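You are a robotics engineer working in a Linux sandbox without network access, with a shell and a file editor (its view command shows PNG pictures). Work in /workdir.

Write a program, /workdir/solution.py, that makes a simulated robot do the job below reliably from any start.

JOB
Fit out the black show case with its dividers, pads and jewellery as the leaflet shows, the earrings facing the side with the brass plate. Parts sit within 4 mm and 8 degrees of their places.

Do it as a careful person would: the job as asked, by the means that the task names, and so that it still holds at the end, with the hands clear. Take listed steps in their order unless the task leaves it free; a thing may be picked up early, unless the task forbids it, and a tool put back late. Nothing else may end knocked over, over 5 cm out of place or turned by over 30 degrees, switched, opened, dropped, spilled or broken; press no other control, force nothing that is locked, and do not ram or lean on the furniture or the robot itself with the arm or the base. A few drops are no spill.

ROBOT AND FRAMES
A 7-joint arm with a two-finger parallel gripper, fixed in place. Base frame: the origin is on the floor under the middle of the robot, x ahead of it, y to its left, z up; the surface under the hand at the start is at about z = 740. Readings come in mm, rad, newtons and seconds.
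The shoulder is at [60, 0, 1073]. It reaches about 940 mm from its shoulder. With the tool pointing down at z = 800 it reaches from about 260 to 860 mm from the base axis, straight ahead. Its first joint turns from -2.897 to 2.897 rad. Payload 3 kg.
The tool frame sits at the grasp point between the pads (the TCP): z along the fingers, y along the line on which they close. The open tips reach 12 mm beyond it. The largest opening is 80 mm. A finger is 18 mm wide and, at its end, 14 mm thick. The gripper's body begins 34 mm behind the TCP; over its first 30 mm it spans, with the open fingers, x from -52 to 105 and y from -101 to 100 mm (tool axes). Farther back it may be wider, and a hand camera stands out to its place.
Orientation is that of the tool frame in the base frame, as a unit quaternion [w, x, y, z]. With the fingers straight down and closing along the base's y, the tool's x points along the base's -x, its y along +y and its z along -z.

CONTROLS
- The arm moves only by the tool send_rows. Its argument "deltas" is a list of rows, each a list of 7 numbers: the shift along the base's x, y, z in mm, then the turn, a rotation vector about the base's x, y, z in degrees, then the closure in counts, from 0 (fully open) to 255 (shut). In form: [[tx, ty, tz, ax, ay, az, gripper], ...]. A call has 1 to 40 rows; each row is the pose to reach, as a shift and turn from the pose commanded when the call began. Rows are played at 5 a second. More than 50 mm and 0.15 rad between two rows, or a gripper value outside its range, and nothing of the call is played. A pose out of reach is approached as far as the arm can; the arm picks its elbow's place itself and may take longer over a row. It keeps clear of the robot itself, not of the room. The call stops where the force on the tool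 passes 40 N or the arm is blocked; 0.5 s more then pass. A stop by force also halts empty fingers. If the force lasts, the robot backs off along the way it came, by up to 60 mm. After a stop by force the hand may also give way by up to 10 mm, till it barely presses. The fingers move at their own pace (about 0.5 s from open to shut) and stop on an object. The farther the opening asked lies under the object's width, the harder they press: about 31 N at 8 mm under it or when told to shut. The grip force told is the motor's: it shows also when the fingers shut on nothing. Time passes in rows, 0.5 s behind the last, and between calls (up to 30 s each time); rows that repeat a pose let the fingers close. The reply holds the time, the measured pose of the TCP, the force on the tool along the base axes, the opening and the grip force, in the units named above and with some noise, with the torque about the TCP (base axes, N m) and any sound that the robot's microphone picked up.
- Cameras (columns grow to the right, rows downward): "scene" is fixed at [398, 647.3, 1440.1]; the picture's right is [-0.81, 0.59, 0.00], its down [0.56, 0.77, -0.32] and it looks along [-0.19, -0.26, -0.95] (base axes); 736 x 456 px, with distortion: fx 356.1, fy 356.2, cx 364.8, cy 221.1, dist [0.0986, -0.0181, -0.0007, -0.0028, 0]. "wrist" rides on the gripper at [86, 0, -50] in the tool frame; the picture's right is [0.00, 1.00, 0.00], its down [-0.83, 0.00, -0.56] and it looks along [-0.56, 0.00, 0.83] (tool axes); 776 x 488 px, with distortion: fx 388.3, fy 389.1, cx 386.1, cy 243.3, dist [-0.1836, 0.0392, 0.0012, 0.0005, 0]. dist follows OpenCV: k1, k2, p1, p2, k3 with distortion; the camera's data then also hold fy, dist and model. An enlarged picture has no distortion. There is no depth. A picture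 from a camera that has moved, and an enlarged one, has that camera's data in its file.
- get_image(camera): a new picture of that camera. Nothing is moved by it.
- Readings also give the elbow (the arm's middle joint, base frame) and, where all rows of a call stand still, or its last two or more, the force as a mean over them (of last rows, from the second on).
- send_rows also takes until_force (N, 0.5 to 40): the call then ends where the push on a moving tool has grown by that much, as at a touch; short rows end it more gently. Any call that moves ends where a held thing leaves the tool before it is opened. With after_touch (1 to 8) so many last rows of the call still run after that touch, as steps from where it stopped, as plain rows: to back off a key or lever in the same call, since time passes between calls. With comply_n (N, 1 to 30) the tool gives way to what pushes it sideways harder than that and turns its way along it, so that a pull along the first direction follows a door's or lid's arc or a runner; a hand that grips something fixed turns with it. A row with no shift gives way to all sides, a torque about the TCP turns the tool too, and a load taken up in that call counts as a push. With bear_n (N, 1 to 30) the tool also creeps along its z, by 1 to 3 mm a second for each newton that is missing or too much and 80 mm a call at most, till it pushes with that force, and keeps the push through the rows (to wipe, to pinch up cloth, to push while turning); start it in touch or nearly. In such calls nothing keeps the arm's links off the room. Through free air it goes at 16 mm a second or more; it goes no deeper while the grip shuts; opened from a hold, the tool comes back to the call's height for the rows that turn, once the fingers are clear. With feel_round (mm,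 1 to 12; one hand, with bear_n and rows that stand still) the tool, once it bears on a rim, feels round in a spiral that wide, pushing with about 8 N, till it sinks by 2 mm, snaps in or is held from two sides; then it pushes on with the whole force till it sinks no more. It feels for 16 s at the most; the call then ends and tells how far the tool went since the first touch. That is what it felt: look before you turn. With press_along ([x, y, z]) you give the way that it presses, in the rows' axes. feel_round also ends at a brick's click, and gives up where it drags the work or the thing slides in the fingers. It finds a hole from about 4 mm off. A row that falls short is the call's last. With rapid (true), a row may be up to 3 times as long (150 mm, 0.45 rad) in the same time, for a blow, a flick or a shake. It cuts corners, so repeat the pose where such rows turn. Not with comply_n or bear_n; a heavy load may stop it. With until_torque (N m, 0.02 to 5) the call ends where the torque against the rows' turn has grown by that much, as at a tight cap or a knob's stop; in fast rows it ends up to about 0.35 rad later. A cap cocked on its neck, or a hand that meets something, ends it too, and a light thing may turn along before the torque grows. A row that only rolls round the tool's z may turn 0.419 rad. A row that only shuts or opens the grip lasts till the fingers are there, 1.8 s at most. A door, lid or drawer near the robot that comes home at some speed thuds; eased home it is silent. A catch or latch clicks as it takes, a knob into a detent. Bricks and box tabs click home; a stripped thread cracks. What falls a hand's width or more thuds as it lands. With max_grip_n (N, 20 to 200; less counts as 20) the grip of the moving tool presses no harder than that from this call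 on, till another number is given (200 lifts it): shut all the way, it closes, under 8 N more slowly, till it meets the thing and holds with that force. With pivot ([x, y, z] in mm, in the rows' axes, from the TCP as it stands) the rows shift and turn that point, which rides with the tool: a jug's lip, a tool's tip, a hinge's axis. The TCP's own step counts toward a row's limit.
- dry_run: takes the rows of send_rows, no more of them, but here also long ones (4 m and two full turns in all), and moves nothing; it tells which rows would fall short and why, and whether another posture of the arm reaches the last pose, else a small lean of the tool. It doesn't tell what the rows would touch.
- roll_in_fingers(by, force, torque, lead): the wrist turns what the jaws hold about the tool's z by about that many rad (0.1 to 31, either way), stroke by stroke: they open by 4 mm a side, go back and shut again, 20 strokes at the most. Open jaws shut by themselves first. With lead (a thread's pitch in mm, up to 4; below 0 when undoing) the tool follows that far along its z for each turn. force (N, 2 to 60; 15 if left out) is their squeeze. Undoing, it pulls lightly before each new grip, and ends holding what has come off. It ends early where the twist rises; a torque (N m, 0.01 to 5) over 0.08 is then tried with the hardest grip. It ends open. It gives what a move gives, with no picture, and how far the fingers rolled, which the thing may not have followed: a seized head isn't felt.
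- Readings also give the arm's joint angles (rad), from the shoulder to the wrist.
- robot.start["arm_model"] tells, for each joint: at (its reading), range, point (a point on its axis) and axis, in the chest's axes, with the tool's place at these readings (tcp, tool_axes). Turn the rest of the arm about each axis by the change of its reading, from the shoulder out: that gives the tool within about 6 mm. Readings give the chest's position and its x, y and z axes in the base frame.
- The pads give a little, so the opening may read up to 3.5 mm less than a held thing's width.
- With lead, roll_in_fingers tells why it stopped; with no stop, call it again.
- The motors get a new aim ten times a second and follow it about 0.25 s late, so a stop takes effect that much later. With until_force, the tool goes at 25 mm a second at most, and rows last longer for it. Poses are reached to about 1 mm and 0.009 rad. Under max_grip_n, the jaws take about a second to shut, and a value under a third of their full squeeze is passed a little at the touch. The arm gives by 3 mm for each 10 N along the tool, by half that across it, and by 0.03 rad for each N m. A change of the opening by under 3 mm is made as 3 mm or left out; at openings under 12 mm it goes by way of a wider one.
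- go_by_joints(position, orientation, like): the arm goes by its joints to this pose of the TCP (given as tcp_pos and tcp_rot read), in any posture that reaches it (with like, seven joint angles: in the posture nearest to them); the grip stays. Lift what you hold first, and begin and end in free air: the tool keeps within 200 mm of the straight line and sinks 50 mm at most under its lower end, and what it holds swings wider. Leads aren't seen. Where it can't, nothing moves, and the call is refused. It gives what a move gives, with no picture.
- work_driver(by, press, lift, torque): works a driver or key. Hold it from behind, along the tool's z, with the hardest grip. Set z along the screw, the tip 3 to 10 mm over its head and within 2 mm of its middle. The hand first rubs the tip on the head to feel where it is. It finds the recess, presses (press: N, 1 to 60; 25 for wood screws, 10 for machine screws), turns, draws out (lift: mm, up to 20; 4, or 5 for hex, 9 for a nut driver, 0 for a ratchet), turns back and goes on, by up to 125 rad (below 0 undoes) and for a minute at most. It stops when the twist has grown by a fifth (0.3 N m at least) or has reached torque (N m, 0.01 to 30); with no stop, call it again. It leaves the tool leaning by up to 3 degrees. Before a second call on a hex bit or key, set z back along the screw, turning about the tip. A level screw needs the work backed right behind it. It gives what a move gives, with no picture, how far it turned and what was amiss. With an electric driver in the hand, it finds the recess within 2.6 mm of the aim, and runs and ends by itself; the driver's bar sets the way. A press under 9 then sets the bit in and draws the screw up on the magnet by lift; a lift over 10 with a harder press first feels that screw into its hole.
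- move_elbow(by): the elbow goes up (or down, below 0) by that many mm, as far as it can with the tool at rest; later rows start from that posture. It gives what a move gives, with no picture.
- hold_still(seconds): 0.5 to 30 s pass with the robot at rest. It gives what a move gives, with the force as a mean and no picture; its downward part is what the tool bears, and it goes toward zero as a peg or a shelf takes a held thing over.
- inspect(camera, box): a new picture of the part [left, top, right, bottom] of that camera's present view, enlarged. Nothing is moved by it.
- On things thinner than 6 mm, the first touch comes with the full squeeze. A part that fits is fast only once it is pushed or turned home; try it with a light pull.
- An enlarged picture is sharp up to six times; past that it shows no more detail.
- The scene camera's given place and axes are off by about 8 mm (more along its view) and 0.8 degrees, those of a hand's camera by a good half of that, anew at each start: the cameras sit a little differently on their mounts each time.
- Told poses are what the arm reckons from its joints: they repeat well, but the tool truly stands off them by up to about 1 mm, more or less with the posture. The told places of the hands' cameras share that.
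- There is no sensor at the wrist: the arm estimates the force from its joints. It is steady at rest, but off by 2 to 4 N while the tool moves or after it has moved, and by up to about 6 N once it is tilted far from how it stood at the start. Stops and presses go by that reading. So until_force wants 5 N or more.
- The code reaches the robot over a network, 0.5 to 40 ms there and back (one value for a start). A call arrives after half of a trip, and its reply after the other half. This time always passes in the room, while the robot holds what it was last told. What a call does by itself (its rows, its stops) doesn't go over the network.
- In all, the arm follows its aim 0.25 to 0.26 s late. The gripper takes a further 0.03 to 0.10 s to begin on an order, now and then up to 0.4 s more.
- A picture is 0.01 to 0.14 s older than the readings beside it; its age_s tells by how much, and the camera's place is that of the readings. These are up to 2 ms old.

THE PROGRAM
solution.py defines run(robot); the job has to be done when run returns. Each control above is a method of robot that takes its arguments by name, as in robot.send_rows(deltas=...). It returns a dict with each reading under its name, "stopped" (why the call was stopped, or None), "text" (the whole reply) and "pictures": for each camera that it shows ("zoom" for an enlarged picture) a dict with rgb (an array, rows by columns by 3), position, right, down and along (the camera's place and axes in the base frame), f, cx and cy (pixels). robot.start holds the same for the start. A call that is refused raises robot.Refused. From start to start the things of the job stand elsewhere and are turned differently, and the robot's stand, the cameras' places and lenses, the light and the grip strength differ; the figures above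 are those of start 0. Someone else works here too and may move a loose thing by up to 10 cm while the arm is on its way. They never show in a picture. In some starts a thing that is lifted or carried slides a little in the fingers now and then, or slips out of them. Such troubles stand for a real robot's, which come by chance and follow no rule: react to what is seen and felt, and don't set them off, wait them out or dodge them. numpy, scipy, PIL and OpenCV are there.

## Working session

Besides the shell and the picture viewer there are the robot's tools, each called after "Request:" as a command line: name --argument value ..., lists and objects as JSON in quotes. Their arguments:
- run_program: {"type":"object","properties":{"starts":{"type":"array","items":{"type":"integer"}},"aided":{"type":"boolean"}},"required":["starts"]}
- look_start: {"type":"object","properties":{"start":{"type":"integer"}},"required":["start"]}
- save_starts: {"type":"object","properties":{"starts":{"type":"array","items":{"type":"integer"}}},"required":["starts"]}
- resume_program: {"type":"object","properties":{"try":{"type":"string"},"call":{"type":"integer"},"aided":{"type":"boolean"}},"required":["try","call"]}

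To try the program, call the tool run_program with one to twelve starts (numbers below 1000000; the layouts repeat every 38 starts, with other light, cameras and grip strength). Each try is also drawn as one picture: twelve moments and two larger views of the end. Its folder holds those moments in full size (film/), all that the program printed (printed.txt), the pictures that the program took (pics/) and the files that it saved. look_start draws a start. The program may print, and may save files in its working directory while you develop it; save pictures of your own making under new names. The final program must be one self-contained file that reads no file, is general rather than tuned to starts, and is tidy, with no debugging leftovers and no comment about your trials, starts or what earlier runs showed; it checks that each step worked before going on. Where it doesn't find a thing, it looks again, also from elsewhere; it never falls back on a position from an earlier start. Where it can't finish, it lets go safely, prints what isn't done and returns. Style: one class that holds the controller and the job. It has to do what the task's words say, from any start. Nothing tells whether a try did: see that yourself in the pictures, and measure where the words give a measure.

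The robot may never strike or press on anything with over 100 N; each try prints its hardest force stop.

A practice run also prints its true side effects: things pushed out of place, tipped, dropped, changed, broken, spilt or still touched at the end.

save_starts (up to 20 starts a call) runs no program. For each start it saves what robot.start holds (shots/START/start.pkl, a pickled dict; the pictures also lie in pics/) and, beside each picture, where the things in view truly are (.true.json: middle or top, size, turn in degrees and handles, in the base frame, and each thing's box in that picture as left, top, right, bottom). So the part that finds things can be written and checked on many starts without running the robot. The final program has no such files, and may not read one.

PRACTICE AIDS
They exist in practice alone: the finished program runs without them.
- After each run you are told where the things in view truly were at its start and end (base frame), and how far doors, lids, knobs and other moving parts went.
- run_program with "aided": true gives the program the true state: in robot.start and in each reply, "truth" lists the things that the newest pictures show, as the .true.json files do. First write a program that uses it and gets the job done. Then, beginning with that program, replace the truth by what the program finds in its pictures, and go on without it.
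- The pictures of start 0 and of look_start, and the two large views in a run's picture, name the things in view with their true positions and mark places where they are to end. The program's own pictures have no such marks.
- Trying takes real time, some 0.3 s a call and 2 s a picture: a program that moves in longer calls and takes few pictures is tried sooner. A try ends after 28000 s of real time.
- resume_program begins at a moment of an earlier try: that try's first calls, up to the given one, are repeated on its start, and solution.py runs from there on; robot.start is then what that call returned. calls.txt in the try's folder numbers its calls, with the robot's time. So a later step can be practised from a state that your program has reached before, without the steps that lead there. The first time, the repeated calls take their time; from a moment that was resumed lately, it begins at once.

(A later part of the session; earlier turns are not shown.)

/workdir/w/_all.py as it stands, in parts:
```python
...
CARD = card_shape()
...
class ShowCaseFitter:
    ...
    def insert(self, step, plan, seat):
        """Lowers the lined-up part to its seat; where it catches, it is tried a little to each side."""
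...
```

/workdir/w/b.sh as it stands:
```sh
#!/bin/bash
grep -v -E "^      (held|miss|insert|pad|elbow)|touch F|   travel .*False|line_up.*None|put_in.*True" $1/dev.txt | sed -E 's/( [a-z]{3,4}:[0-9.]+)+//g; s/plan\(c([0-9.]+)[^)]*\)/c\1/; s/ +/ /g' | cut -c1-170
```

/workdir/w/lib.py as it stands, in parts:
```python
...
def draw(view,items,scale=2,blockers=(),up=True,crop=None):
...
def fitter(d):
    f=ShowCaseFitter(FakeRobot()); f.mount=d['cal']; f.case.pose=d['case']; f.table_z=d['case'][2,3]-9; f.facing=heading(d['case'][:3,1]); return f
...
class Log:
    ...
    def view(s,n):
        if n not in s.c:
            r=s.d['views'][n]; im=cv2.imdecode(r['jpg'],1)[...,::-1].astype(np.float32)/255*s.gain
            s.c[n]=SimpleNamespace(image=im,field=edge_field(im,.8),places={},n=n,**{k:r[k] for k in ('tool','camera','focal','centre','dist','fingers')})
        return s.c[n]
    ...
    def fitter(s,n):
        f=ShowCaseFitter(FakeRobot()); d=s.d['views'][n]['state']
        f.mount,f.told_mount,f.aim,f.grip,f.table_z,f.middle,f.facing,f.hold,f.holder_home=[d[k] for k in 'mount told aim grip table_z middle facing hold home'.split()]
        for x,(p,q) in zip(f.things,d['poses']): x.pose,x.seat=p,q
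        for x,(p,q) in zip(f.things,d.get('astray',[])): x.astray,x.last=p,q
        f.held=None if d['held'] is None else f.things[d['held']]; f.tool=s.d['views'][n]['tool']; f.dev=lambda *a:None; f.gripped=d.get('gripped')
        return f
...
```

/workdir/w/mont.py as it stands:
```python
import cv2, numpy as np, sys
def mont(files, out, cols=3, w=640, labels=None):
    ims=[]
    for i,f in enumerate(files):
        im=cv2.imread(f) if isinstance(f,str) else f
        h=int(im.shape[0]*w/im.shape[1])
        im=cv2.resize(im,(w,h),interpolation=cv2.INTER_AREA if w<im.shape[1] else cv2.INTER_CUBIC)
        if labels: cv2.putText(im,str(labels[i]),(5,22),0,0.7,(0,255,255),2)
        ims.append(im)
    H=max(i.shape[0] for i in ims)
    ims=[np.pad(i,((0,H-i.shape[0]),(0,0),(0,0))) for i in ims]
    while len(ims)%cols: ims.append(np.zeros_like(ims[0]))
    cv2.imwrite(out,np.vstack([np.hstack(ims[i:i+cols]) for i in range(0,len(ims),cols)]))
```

View /workdir/w/m.png

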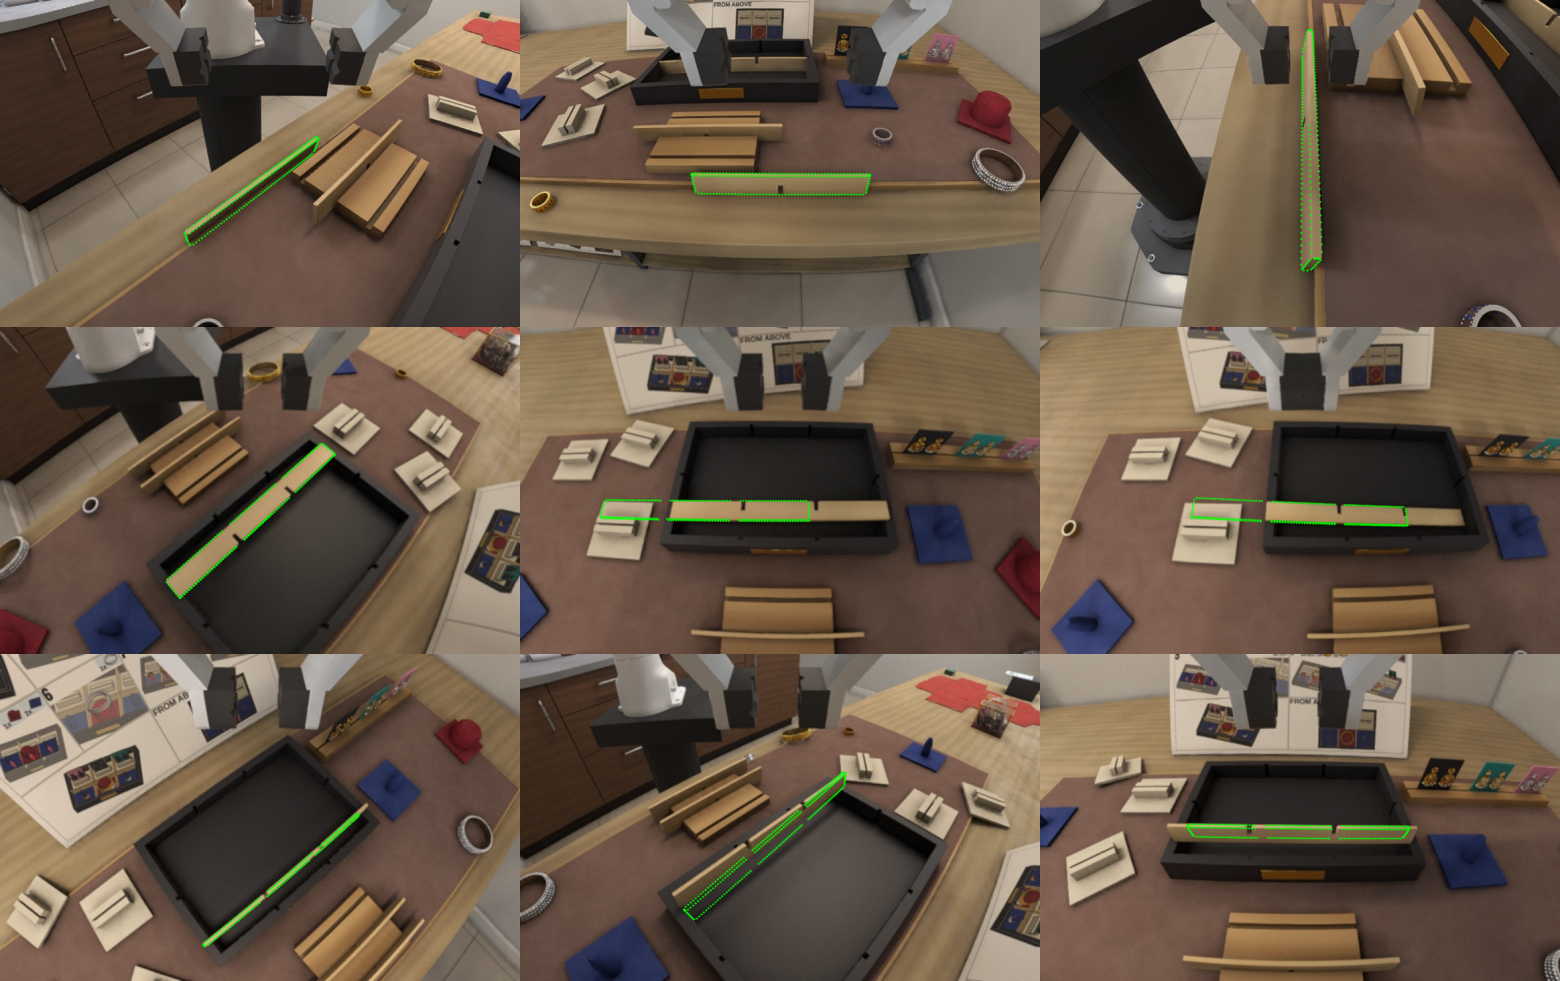

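```bash
cd /workdir; for s in 271 254 257; do echo "#### $s"; w/b.sh runs/036_start$s | sed -n '/step 13/,$p' | grep -v "^ seat\|check_seat.*True\|retreat\|^ touch\|refit .* False" | sed -E 's/ found \[[^]]*\]//; s/ card//g' | cut -c1-150; done;  grep -c DROP runs/036_start2{71,54,57}/dev.txt
```

```text
#### 271
== step 13/black call 459 t 644 real 717
 take black c0.4 -> True open 1.0 v98
DROP black row 8 at [475.1 463.1 882.6] call 472
 put_in/black c0.4 -> False v98
 STRAY black tilt 4 board [ -4. 103. 54.] truth ([470.0, 463.0, 794.0], -44.0, 4, [762.0, 826.0])
 check_seat black/black -> False v106
 take black c0.3 -> True open 1.0 v107
== step 14/teal call 535 t 771 real 862
 take teal c0.4 -> True open 1.0 v114
DROP teal row 7 at [533.4 408.3 882.2] call 547
 put_in/teal c0.4 -> False v114
 STRAY teal tilt 90 board [114. 72. 43.] truth ([534.0, 360.0, 781.0], -44.0, 90, [777.0, 786.0])
 ! call 577 None F [-3.4, 1.1, 0.2] open 79.0 at [528.6, 378.1, 829.3] t: 853.7
tcp_pos: [528.6, 378.1, 829.3]
tcp_rot: [0.139, 0.352, 0.86, 0.343]
force: [-3.4, 1.1, 0.2]
torque: [-0.11, -0.15, -0.04]
grip_width: 79.0
gripper_force: 0.1
joint angles: [0.325, 0.646, 0.349, 2.356, 0.044, -0.571, 1.258]
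elbow: [290.2, 106.8, 1278.9]
out of reach, approached as far as the
 take teal c9.1 -> False open 22.1 v119
 STRAY teal tilt 97 board [116. 92. 45.] truth ([552.0, 374.0, 781.0], -55.0, 92, [772.0, 791.0])
 take teal c3.0 -> False open 22.1 v121
 relocate teal c3.0 -> False v121
 topple teal -> True v121
 STRAY teal tilt 93 board [117. 95. 43.] truth ([552.0, 374.0, 781.0], -55.0, 92, [772.0, 791.0])
 steer_card teal/teal -> True v123
 STRAY teal tilt 93 board [117. 95. 44.] truth ([552.0, 374.0, 781.0], -55.0, 92, [772.0, 791.0])
 steer_card teal/teal -> True v130
 STRAY teal tilt 93 board [117. 95. 43.] truth ([552.0, 374.0, 781.0], -55.0, 92, [772.0, 791.0])
 take teal c3.0 -> False open 22.1 v137
 relocate teal c3.0 -> False v137
 topple teal -> True v137
 STRAY teal tilt 93 board [117. 95. 43.] truth ([552.0, 374.0, 781.0], -55.0, 92, [772.0, 791.0])
 steer_card teal/teal -> True v139
 STRAY teal tilt 93 board [117. 95. 44.] truth ([552.0, 374.0, 781.0], -55.0, 92, [772.0, 791.0])
 take teal c3.0 -> False open 22.1 v146
 relocate teal c3.0 -> False v146
 topple teal -> True v146
 STRAY teal tilt 93 board [116. 95. 43.] truth ([552.0, 374.0, 781.0], -55.0, 92, [772.0, 791.0])
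 take teal c3.0 -> False open 22.1 v148
 relocate teal c3.0 -> False v148
 topple teal -> True v148
 STRAY teal tilt 93 board [116. 95. 44.] truth ([552.0, 374.0, 781.0], -55.0, 92, [772.0, 791.0])
 take teal c3.0 -> False open 22.1 v150
 relocate teal c3.0 -> False v150
 topple teal -> True v150
 STRAY teal tilt 93 board [117. 95. 44.] truth ([552.0, 374.0, 781.0], -55.0, 92, [772.0, 791.0])
 take teal c3.0 -> False open 22.1 v152
 relocate teal c3.0 -> False v152
 topple teal -> True v152
 STRAY teal tilt 93 board [117. 95. 44.] truth ([552.0, 374.0, 781.0], -55.0, 92, [772.0, 791.0])
 take teal c3.0 -> False open 22.1 v154
 relocate teal c3.0 -> False v154
 topple teal -> True v154
 STRAY teal tilt 93 board [117. 95. 43.] truth ([552.0, 374.0, 781.0], -55.0, 92, [772.0, 791.0])
 take teal c3.0 -> False open 22.1 v156
 relocate teal c3.0 -> False v156
 topple teal -> True v156
 STRAY teal tilt 93 board [117. 95. 44.] truth ([552.0, 374.0, 781.0], -55.0, 92, [772.0, 791.0])
 steer_card teal/teal -> True v158
 STRAY teal tilt 93 board [117. 95. 44.] truth ([552.0, 374.0, 781.0], -55.0, 92, [772.0, 791.0])
 take teal c3.0 -> False open 22.1 v165
 relocate teal c3.0 -> False v165
 topple teal -> True v165
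 STRAY teal tilt 93 board [117. 95. 44.] truth ([552.0, 374.0, 781.0], -55.0, 92, [772.0, 791.0])
 take teal c3.0 -> False open 22.1 v167
 relocate teal c3.0 -> False v167
 topple teal -> True v167
 fit_part/teal -> False v167
FAILED teal
== step 15/pink call 1009 t 1693 real 1634
 take pink c0.4 -> False open 22.1 v169
 take pink c0.4 -> False open 22.1 v171
 take pink c0.4 -> False open 22.1 v173
 take pink c0.4 -> False open 22.1 v175
 take pink c0.4 -> False open 22.1 v177
 take pink c0.4 -> False open 22.1 v179
 take pink c0.4 -> False open 22.1 v181
 take pink c0.4 -> False open 22.1 v183
 take pink c0.4 -> False open 22.1 v185
 take pink c0.4 -> False open 22.1 v187
 take pink c0.4 -> False open 22.1 v189
 take pink c0.4 -> False open 22.1 v191
 take pink c0.4 -> False open 22.1 v193
 take pink c0.4 -> False open 22.1 v195
 take pink c0.6 -> False open 22.1 v197
 take pink c0.6 -> False open 22.1 v199
 fit_part/pink -> False v199
FAILED pink
end t 1935 real 1774
#### 254
== step 13/black call 486 t 704 real 764
 take black c0.4 -> True open 0.9 v102
DROP black row 4 at [569.9 367.6 878.1] call 499
 put_in/black c0.4 -> False v102
 STRAY black tilt 98 board [152. 63. 29.] truth ([596.0, 273.0, 768.0], -10.0, 98, [746.0, 790.0])
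 steer_card black/black -> True v107
 STRAY black tilt 103 board [158. 54. 27.] truth ([595.0, 263.0, 765.0], -12.0, 103, [746.0, 783.0])
 steer_card black/black -> True v114
 STRAY black tilt 103 board [160. 51. 27.] truth ([594.0, 259.0, 764.0], -10.0, 103, [746.0, 783.0])
 steer_card black/black -> True v121
 STRAY black tilt 103 board [160. 51. 26.] truth ([594.0, 259.0, 764.0], -10.0, 103, [746.0, 783.0])
 steer_card black/black -> True v123
 STRAY black tilt 103 board [161. 51. 26.] truth ([594.0, 259.0, 764.0], -10.0, 103, [746.0, 782.0])
 steer_card black/black -> True v130
 STRAY black tilt 103 board [161. 51. 26.] truth ([594.0, 259.0, 764.0], -11.0, 103, [746.0, 782.0])
 steer_card black/black -> True v137
 STRAY black tilt 103 board [161. 51. 26.] truth ([594.0, 259.0, 764.0], -11.0, 103, [746.0, 782.0])
 steer_card black/black -> True v144
 STRAY black tilt 103 board [161. 51. 26.] truth ([594.0, 258.0, 764.0], -11.0, 103, [746.0, 782.0])
 steer_card black/black -> True v151
 STRAY black tilt 103 board [161. 51. 26.] truth ([594.0, 258.0, 764.0], -11.0, 103, [746.0, 782.0])
 steer_card black/black -> True v158
 STRAY black tilt 103 board [162. 51. 26.] truth ([595.0, 258.0, 764.0], -11.0, 103, [746.0, 782.0])
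 steer_card black/black -> True v165
 STRAY black tilt 103 board [162. 51. 26.] truth ([595.0, 258.0, 764.0], -11.0, 103, [746.0, 782.0])
 steer_card black/black -> True v172
 STRAY black tilt 103 board [162. 51. 26.] truth ([595.0, 258.0, 764.0], -11.0, 103, [746.0, 782.0])
 steer_card black/black -> True v179
 STRAY black tilt 102 board [162. 51. 26.] truth ([595.0, 258.0, 764.0], -11.0, 103, [746.0, 782.0])
 steer_card black/black -> False v186
 topple black -> False v186
 STRAY black tilt 103 board [162. 51. 26.] truth ([595.0, 258.0, 764.0], -11.0, 103, [746.0, 782.0])
 steer_card black/black -> True v188
 STRAY black tilt 102 board [162. 51. 25.] truth ([595.0, 257.0, 764.0], -11.0, 103, [746.0, 782.0])
 steer_card black/black -> False v195
 topple black -> False v195
 fit_part/black -> False v195
FAILED black
== step 14/teal call 1104 t 2017 real 2238
 take teal c0.5 -> True open 0.9 v197
DROP teal row 7 at [577.5 354.6 882.1] call 1117
 put_in/teal c0.5 -> False v197
 STRAY teal tilt 23 board [ 88. 102. 61.] truth ([580.0, 346.0, 801.0], -48.0, 23, [762.0, 840.0])
 take teal c1.8 -> True open 0.9 v203
== step 15/pink call 1169 t 2126 real 2334
 take pink c0.5 -> True open 0.9 v211
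 ! sound 1181 ['heard: thud']
DROP pink row 7 at [686.3 251.8 913.6] call 1181
 put_in/pink c0.5 -> False v211
 STRAY pink tilt 105 board [287. 76. 19.] truth ([700.0, 185.0, 757.0], -47.0, 105, [746.0, 768.0])
 steer_card pink/pink -> True v216
 STRAY pink tilt 90 board [288. 63. 14.] truth ([691.0, 175.0, 752.0], -42.0, 90, [749.0, 754.0])
 steer_card pink/pink -> True v223
 STRAY pink tilt 90 board [ 329. -154. 14.] truth ([562.0, -4.0, 752.0], -41.0, 90, [749.0, 754.0])
 take pink c3.0 -> False open 22.0 v225
 STRAY pink tilt 90 board [ 326. -131. 14.] truth ([576.0, 13.0, 752.0], -41.0, 90, [749.0, 754.0])
 steer_card pink/pink -> True v227
 STRAY pink tilt 90 board [ 332. -154. 14.] truth ([565.0, -7.0, 752.0], -40.0, 90, [749.0, 754.0])
 take pink c3.0 -> True open 0.6 v229
end t 2450 real 2611
#### 257
== step 13/black call 442 t 633 real 655
 take black c0.4 -> True open 1.0 v92
DROP black row 2 at [669.8 404.2 874.5] call 455
 put_in/black c0.4 -> False v92
 STRAY black tilt 7 board [189. 112. 45.] truth ([711.0, 364.0, 785.0], -44.0, 6, [753.0, 817.0])
 take black c0.4 -> True open 1.0 v98
== step 14/teal call 508 t 751 real 783
 take teal c0.8 -> True open 1.0 v106
DROP teal row 2 at [729.3 346.1 874.9] call 520
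 put_in/teal c0.8 -> False v106
 STRAY teal tilt 6 board [277. 112. 45.] truth ([775.0, 302.0, 785.0], -44.0, 6, [753.0, 817.0])
 take teal c0.7 -> True open 1.0 v112
== step 15/pink call 569 t 849 real 880
 take pink c5.2 -> True open 1.0 v119
 ! sound 581 ['heard: thud']
DROP pink row 5 at [790.1 293.3 916.9] call 581
 put_in/pink c5.2 -> False v119
 STRAY pink tilt 106 board [310. 81. 20.] truth ([778.0, 258.0, 758.0], -43.0, 106, [746.0, 769.0])
 steer_card pink/pink -> True v124
 STRAY pink tilt 90 board [312. 63. 13.] truth ([767.0, 244.0, 752.0], -43.0, 90, [749.0, 754.0])
 steer_card pink/pink -> True v131
 STRAY pink tilt 90 board [ 329. -155. 14.] truth ([628.0, 75.0, 752.0], -41.0, 90, [749.0, 754.0])
 take pink c3.0 -> False open 22.0 v133
 STRAY pink tilt 90 board [ 327. -132. 14.] truth ([643.0, 92.0, 752.0], -41.0, 90, [749.0, 754.0])
 steer_card pink/pink -> True v135
 STRAY pink tilt 90 board [ 332. -155. 14.] truth ([630.0, 73.0, 752.0], -39.0, 90, [749.0, 754.0])
 take pink c3.0 -> False open 22.0 v137
 STRAY pink tilt 90 board [ 328. -130. 14.] truth ([644.0, 93.0, 752.0], -39.0, 90, [749.0, 754.0])
 steer_card pink/pink -> True v139
 STRAY pink tilt 90 board [ 331. -155. 13.] truth ([630.0, 74.0, 752.0], -41.0, 90, [749.0, 754.0])
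 take pink c3.0 -> True open 0.8 v141
 ! call 791 stopped in row 8: the held thing left the tool; the commanded pose is now the measured one F [-2.1, 1.5, 0.8] open 0.0 at [620.4, 181.0, 9
 ! sound 791 ['heard: thud']
 put_in/pink c3.0 -> False v141
 view_of [628,190,760] 330 -> None v141
 STRAY pink tilt 90 board [ 274. -107. 14.] truth ([622.0, 147.0, 752.0], -41.0, 90, [749.0, 754.0])
 steer_card pink/pink -> True v145
 STRAY pink tilt 90 board [ 334. -153. 14.] truth ([633.0, 73.0, 752.0], -38.0, 90, [749.0, 754.0])
 take pink c3.0 -> False open 22.0 v147
 STRAY pink tilt 90 board [ 329. -129. 14.] truth ([646.0, 93.0, 752.0], -39.0, 90, [749.0, 754.0])
 steer_card pink/pink -> True v154
 STRAY pink tilt 90 board [ 329. -153. 14.] truth ([629.0, 76.0, 752.0], -42.0, 90, [749.0, 754.0])
 take pink c3.0 -> False open 22.0 v156
 STRAY pink tilt 90 board [ 328. -129. 14.] truth ([646.0, 94.0, 752.0], -42.0, 90, [749.0, 754.0])
 steer_card pink/pink -> True v163
 STRAY pink tilt 90 board [ 331. -153. 14.] truth ([630.0, 75.0, 752.0], -42.0, 90, [749.0, 754.0])
 take pink c3.0 -> True open 0.8 v165
end t 1581 real 1534
runs/036_start271/dev.txt:3
runs/036_start254/dev.txt:5
runs/036_start257/dev.txt:4
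```

```bash
cd /workdir; f() { sed -E 's/( [a-z]{3,4}:[0-9.]+){4,}/ .../g; s/ +/ /g; s/stopped in //' | cut -c1-200; }; grep -n -A5 "step 15" runs/036_start271/dev.txt | f; grep -B7 "topple teal card.*v137" runs/036_start271/dev.txt | f;  grep -B4 "steer_card.*v130" runs/036_start271/dev.txt | f; echo; grep -B4 "steer_card.*v1[23][31]" runs/036_start254/dev.txt | f; grep -B3 "take pink card plan(c3.0" runs/036_start257/dev.txt | grep "touch [-0-9]" | tr -d '\n'; export OMP_NUM_THREADS=1; python - <<'E'
import sys; sys.path.insert(0,'w')
from lib import *
ims=[]
for run,ns in (('036_start271',(118,136,169)),('036_start254',(106,120,121))):
    L=Log(run)
    for n in ns:
        f=L.fitter(n+1); its=[p for p in f.parts if p.form is CARD and p.pose is not None]
        ims.append(draw(L.view(n),[(it.form,it.pose) for it in its],1))
mont(ims,'w/m.png',3,520)
E
```

```text
311:== step 15 card/pink call 1009 t 1693 real 1634
312- take pink card plan(c0.4 lean 0/0 yaw 136/136 open 22) -> False card:0.83 open 22.1 v169
313- take pink card plan(c0.4 lean 0/0 yaw 136/136 open 22) -> False card:0.87 open 22.1 v171
314- take pink card plan(c0.4 lean 0/0 yaw 136/136 open 22) -> False card:0.85 open 22.1 v173
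315- take pink card plan(c0.4 lean 0/0 yaw 136/136 open 22) -> False card:0.82 open 22.1 v175
316- take pink card plan(c0.4 lean 0/0 yaw 135/136 open 22) -> False card:0.86 open 22.1 v177
 steer_card teal card card/teal -> True v130
 refit teal card 7 -> False card:0.10 card:0.02 card:0.11 v132
 elbow -122
 elbow -53.9 P(554.3 379.0 896.7 y-11.00 t174.7) P(546.7 372.9 882.0 y-10.72 t175.5)
 STRAY teal card found [552.89 374.59 783.9 ] tilt 93 board [117. 95. 43.] truth ([552.0, 374.0, 781.0], -55.0, 92, [772.0, 791.0])
 take teal card plan(c3.0 lean 24/12 yaw 34/46 open 22) -> False open 22.1 v137
 relocate teal card plan(c3.0 lean 24/12 yaw 34/46 open 22) -> False v137
 topple teal card -> True v137
 refit teal card 7 -> False card:0.17 card:0.05 card:0.08 v125
 elbow -105
 elbow -59.5 P(554.0 378.7 896.3 y-11.11 t174.8) P(546.8 372.8 882.2 y-10.84 t175.5)
 STRAY teal card found [553.09 374.37 784.14] tilt 93 board [117. 95. 44.] truth ([552.0, 374.0, 781.0], -55.0, 92, [772.0, 791.0])
 steer_card teal card card/teal -> True v130

 refit black card 7 -> False card:0.17 card:0.00 card:0.10 v116
 STRAY black card found [594.46 258.77 766.26] tilt 103 board [160. 51. 27.] truth ([594.0, 259.0, 764.0], -10.0, 103, [746.0, 783.0])
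 ! call 621 row 13: touch F [-0.1, -1.4, 0.3] open 76.0 at [594.2, 258.8, 799.8] 
 touch 8.52
 steer_card black card card/black -> True v121
 STRAY black card found [594.4 258.81 766.09] tilt 103 board [160. 51. 26.] truth ([594.0, 259.0, 764.0], -10.0, 103, [746.0, 783.0])
 ! call 635 row 19: touch F [1.5, 1.0, -2.4] open 76.0 at [594.8, 259.1, 791.7] 
 touch 0.423
 steer_card black card card/black -> True v123
      touch 0.774      touch 0.621      touch 0.911      touch 0.307      touch 0.683      touch 0.532
```

View /workdir/w/m.png

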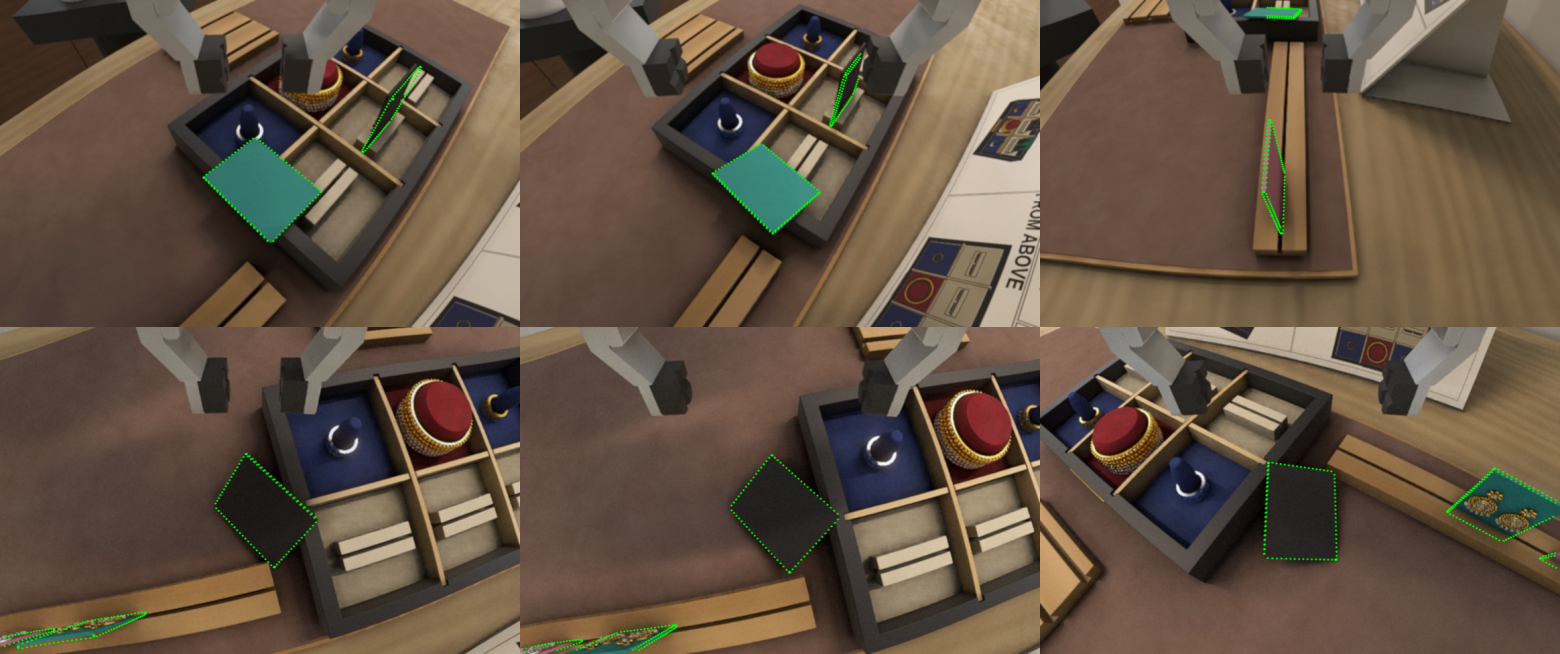

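```bash
cd /workdir; ls; wc -l src/*.py; cat src/c_arm.py
```

```text
pics
runs
shots
solution.py
src
start0
w
   482 src/a_geometry.py
   260 src/b_vision.py
   215 src/c_arm.py
   394 src/d_find.py
   596 src/e_job.py
  1947 total


# ---------------------------------------------------------------- the controller and the job

def thing(form, colour=None):
    """Something on the table; seat is its pose in the case's axes once it has been put in.

    A thing that has gone astray may lie anyhow; last is the point where it was last known to be.
    """
    name = form.kind if colour in (None, form.kind) else f"{colour} {form.kind}"
    return SimpleNamespace(name=name, form=form, colour=colour, pose=None, seat=None, astray=False, last=None)


class ShowCaseFitter:
    """Moves the arm, keeps track of the things on the table and does the job."""

    def __init__(self, robot):
        self.robot = robot
        self.grip = 0
        self.note(robot.start)
        self.aim = self.tool
        picture = robot.start["pictures"]["wrist"]
        self.told_mount = inverse(self.tool) @ pose_of(picture["position"], self.camera_axes(picture))
        self.mount, self.gain = self.told_mount, np.ones(3, np.float32)
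        model = robot.start["arm_model"]
        self.shoulder = np.add(robot.start["chest position"], model["point"][1])
        low, high = model["range"][6]
        self.yaw_range = (-high + 0.1, -low - 0.1)

        self.table_z, self.middle = TABLE_Z, None
        self.facing = heading(self.tool[:3, 3] - self.shoulder)
        self.case, self.board, self.leaflet = thing(CASE), thing(BOARD, "cloth"), thing(LEAFLET)
        self.divider_holder, self.card_holder = thing(DIVIDER_HOLDER, "wood"), thing(CARD_HOLDER, "wood")
        self.parts = [thing(step.form, step.colour) for step in STEPS]
        self.things = [self.case, self.board, self.leaflet, self.divider_holder, self.card_holder, *self.parts]
        self.held = self.hold = self.gripped = None
        self.holder_home, self.blocked = None, []

    # ------------------------------------------------------------ readings

    def note(self, reply):
        w, x, y, z = reply["tcp_rot"]
        self.tool = pose_of(reply["tcp_pos"], Rotation.from_quat([x, y, z, w]).as_matrix())
        self.force = np.array(reply["force"], float)
        self.opening, self.stopped = reply["grip_width"], reply["stopped"]
        self.elbow, self.joints = np.array(reply["elbow"]), reply["joint angles"]

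    @staticmethod
    def camera_axes(picture):
        axes = np.array([picture["right"], picture["down"], picture["along"]]).T
        return Rotation.from_matrix(axes).as_matrix()

    def look(self):
        """A picture of the hand camera, with the arm at rest."""
        self.note(self.robot.hold_still(seconds=0.5))
        picture = self.robot.get_image(camera="wrist")["pictures"]["wrist"]
        # The camera's axes are told more finely than the tool's.
        self.tool = pose_of(self.tool[:3, 3], self.camera_axes(picture) @ self.told_mount[:3, :3].T)
        image = picture["rgb"].astype(np.float32) / 255 * self.gain
        return SimpleNamespace(
            image=image, field=edge_field(image, 0.8), tool=self.tool, camera=self.tool @ self.mount,
            focal=np.array([picture["f"], picture.get("fy", picture["f"])]),
            centre=np.array([picture["cx"], picture["cy"]]), dist=picture.get("dist", np.zeros(5)), places={},
            fingers=[placed(box(*corners), self.tool, 1.2) for corners in finger_boxes(self.opening)])

    # ------------------------------------------------------------ reach and clearance

    def lean_and_yaw(self, pose):
        """Splits the tool's turn; the yaw is unwrapped the way the last joint can go."""
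        lean = swing(-UP, pose[:3, 2])
        middle = heading(pose[:3, 3] - self.shoulder) + np.mean(self.yaw_range)
        yaw = heading((turn(-lean) @ pose[:3, :3] @ TOOL_DOWN)[:, 0])
        return lean, middle + wrapped(yaw - middle)

    def arm_shape(self, pose):
        """The distance from the shoulder to the wrist, and the angle of the sixth joint."""
        arm = pose[:3, 3] - 207 * pose[:3, 2] - self.shoulder
        along = arm @ pose[:3, 2]
        across = np.linalg.norm(arm - along * pose[:3, 2]) - 88
        stretch = np.hypot(across, along)
        forearm = np.arccos(np.clip((392.8 ** 2 + stretch ** 2 - 326.6 ** 2) / (2 * 392.8 * stretch), -1, 1))
        return stretch, np.arctan2(across, along) - forearm - 0.2115

    def in_reach(self, pose):
        yaw = self.lean_and_yaw(pose)[1] - heading(pose[:3, 3] - self.shoulder)
        stretch, bend = self.arm_shape(pose)
        return 195 < stretch < 710 and bend > -0.45 and self.yaw_range[0] < yaw < self.yaw_range[1]

    def reaches(self, *poses):
        """Asks the arm whether it can go through these poses."""
        path = [pose for start, end in zip((self.aim, *poses), poses)
                for pose in self.between(start, end, 300, 0.8)]
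        try:
            return "fall short" not in self.robot.dry_run(deltas=self.rows(path))["text"]
        except self.robot.Refused:
            return False

    def solids(self, without=(), grow=0.0):
        """What is known to stand in the room, less these things and the one in the hand."""
        return [placed(solid, item.pose, grow) for item in self.things
                if item.pose is not None and not any(item is other for other in (self.held, *without))
                for solid in item.form.solids]

    def room(self, poses, points, without=()):
        """How far points that ride with the tool stay clear of everything at these poses."""
        points = np.vstack([carry(pose, points) for pose in poses])
        # Little is known of the room beyond the ends of the board, so the hand keeps out of it.
        beyond = 0 if self.board.pose is None else np.abs(carry(inverse(self.board.pose), points)[:, 0]).max()
        return min(gap(points, self.solids(without)), points[:, 2].min() - self.table_z, BOARD.half[0] + 140 - beyond)

    def hand_points(self):
        load = [carry(self.hold, self.held.form.edges[:, :3])] if self.held else []
        return np.vstack([HAND_BODY, finger_points(self.opening)[::3], *load])

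    # ------------------------------------------------------------ motion

    def between(self, start, end, step=45.0, angle=0.14):
        """Poses along a straight line, as far apart as two rows may be."""
        (lean0, yaw0), (lean1, yaw1) = self.lean_and_yaw(start), self.lean_and_yaw(end)
        shift = end[:3, 3] - start[:3, 3]
        count = np.ceil(max(np.linalg.norm(shift) / step, 1,
                            (np.linalg.norm(lean1 - lean0) + abs(yaw1 - yaw0)) / angle))
        return [pose_of(start[:3, 3] + k * shift,
                        turn(lean0 + k * (lean1 - lean0)) @ tool_axes(yaw0 + k * (yaw1 - yaw0)))
                for k in np.arange(1, count + 1) / count]

    def rows(self, poses):
        return [[*map(float, pose[:3, 3] - self.aim[:3, 3]),
                 *map(float, turn_vector(pose[:3, :3] @ self.aim[:3, :3].T) / DEG), self.grip]
                for pose in poses]

    def follow(self, poses, **options):
        """Plays the poses as rows and tells whether the arm got to the last one."""
        for first in range(0, len(poses), 40):
            part = poses[first:first + 40]
            reply = self.robot.send_rows(deltas=self.rows(part), **options)
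            self.note(reply)
            self.aim = part[-1]
            if self.stopped or "out of reach" in reply["text"]:
                self.aim = self.tool
                return False
        return True

    def move(self, pose, step=45.0, **options):
        return self.follow(self.between(self.aim, pose, step), **options)

    def rise(self, height, step=10.0, **options):
        return self.move(shifted(self.aim, UP * height), step, **options)

    def open_to(self, opening, shift=0.0):
        grip = int(np.clip(round(255 * (1 - opening / 80)), 0, 255))
        if grip != self.grip:
            self.grip = grip
            self.follow([shifted(self.aim, shift)])

    def ahead(self, distance, height, axes):
        """A pose above the table, in front of the shoulder."""
        return pose_of(self.shoulder * (1, 1, 0) + turn(UP * self.facing) @ (distance, 0, self.table_z + height), axes)

    def retreat(self):
        """Takes the hand high above the near side of the table, and the arm into its plain posture."""
        rest = self.ahead(380, 300, tool_axes(self.facing))
        self.rise(max(0.0, self.table_z + 160 - self.aim[2, 3]), 20)
        self.move(pose_of(rest[:3, 3], self.aim[:3, :3]))
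        x, y, z, w = Rotation.from_matrix(rest[:3, :3]).as_quat().tolist()
        with suppress(self.robot.Refused):
            self.note(self.robot.go_by_joints(position=rest[:3, 3].tolist(), orientation=[w, x, y, z],
                                              like=[float(self.facing), -0.4, 0, 2.6, 0, 0.9, 0]))
            self.aim = self.tool if self.stopped else rest
            self.dev("retreat", self.tool, rest, self.joints)

    def travel(self, pose):
        """Goes up, across and down to a pose, as low as the things on the way allow."""
        points, step = self.hand_points(), 35.0 if self.held else 45.0

        def raised(corner, height):
            return shifted(corner, UP * max(0.0, self.table_z + height - carry(corner, points)[:, 2].min()))

        for hubs, height in product(((), (self.aim, pose)), range(64, 200, 22)):
            corners = [raised(corner, height) for corner in
                       (self.aim, *[self.ahead(480, 120, end[:3, :3]) for end in hubs], pose)]
            across = [p for start, end in zip(corners, corners[1:]) for p in self.between(start, end, step)]
            needed = min(14, self.room(corners[:1], points) - 1, self.room(corners[-1:], points) - 1)
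            if all(map(self.in_reach, across)) and self.room(across, points) > max(needed, 4):
                return self.follow(self.between(self.aim, corners[0], 20) + across
                                   + self.between(corners[-1], pose, 20))
        return False

    def lift_elbow(self):
        """Brings the elbow back up when it has wandered to a side."""
        aside = unit(np.cross(UP, self.tool[:3, 3] - 207 * self.tool[:3, 2] - self.shoulder))
        if abs(aside @ (self.elbow - self.shoulder)) > 70:
            self.dev("elbow", aside @ (self.elbow - self.shoulder))
            self.note(self.robot.move_elbow(by=300))
            self.dev("elbow", aside @ (self.elbow - self.shoulder), self.tool, self.aim)

    def camera_pose(self, target, distance, yaw, slant):
        """The tool's pose that has the camera look at a point, slant off the vertical."""
        axes = tool_axes(yaw, slant - np.arccos(self.mount[2, 2]))
        return pose_of(target - axes @ carry(self.mount, (0, -0.08 * distance, distance)), axes)

    def view_of(self, target, distance, yaws, slants=(30, 38, 46, 54, 62, 20, 10), without=()):
        """A picture of a point from the first of these sides that the hand can get to."""
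        if abs(self.joints[2]) > 0.8 and not self.held:
            # The upper arm has twisted round, which would soon bring the first joint to its limit.
            self.retreat()
        for yaw, slant in product(yaws, slants):
            pose = self.camera_pose(np.array(target), distance, yaw, slant * DEG)
            eye = carry(pose, self.mount[:3, 3])
            if (self.in_reach(pose) and self.room([pose], self.hand_points()) > 14
                    and not hidden(eye, np.array([target]) + 8 * UP, self.solids(without, -1))[0]
                    and self.reaches(pose) and self.travel(pose)):
                self.lift_elbow()
                return self.look()
        return None
```

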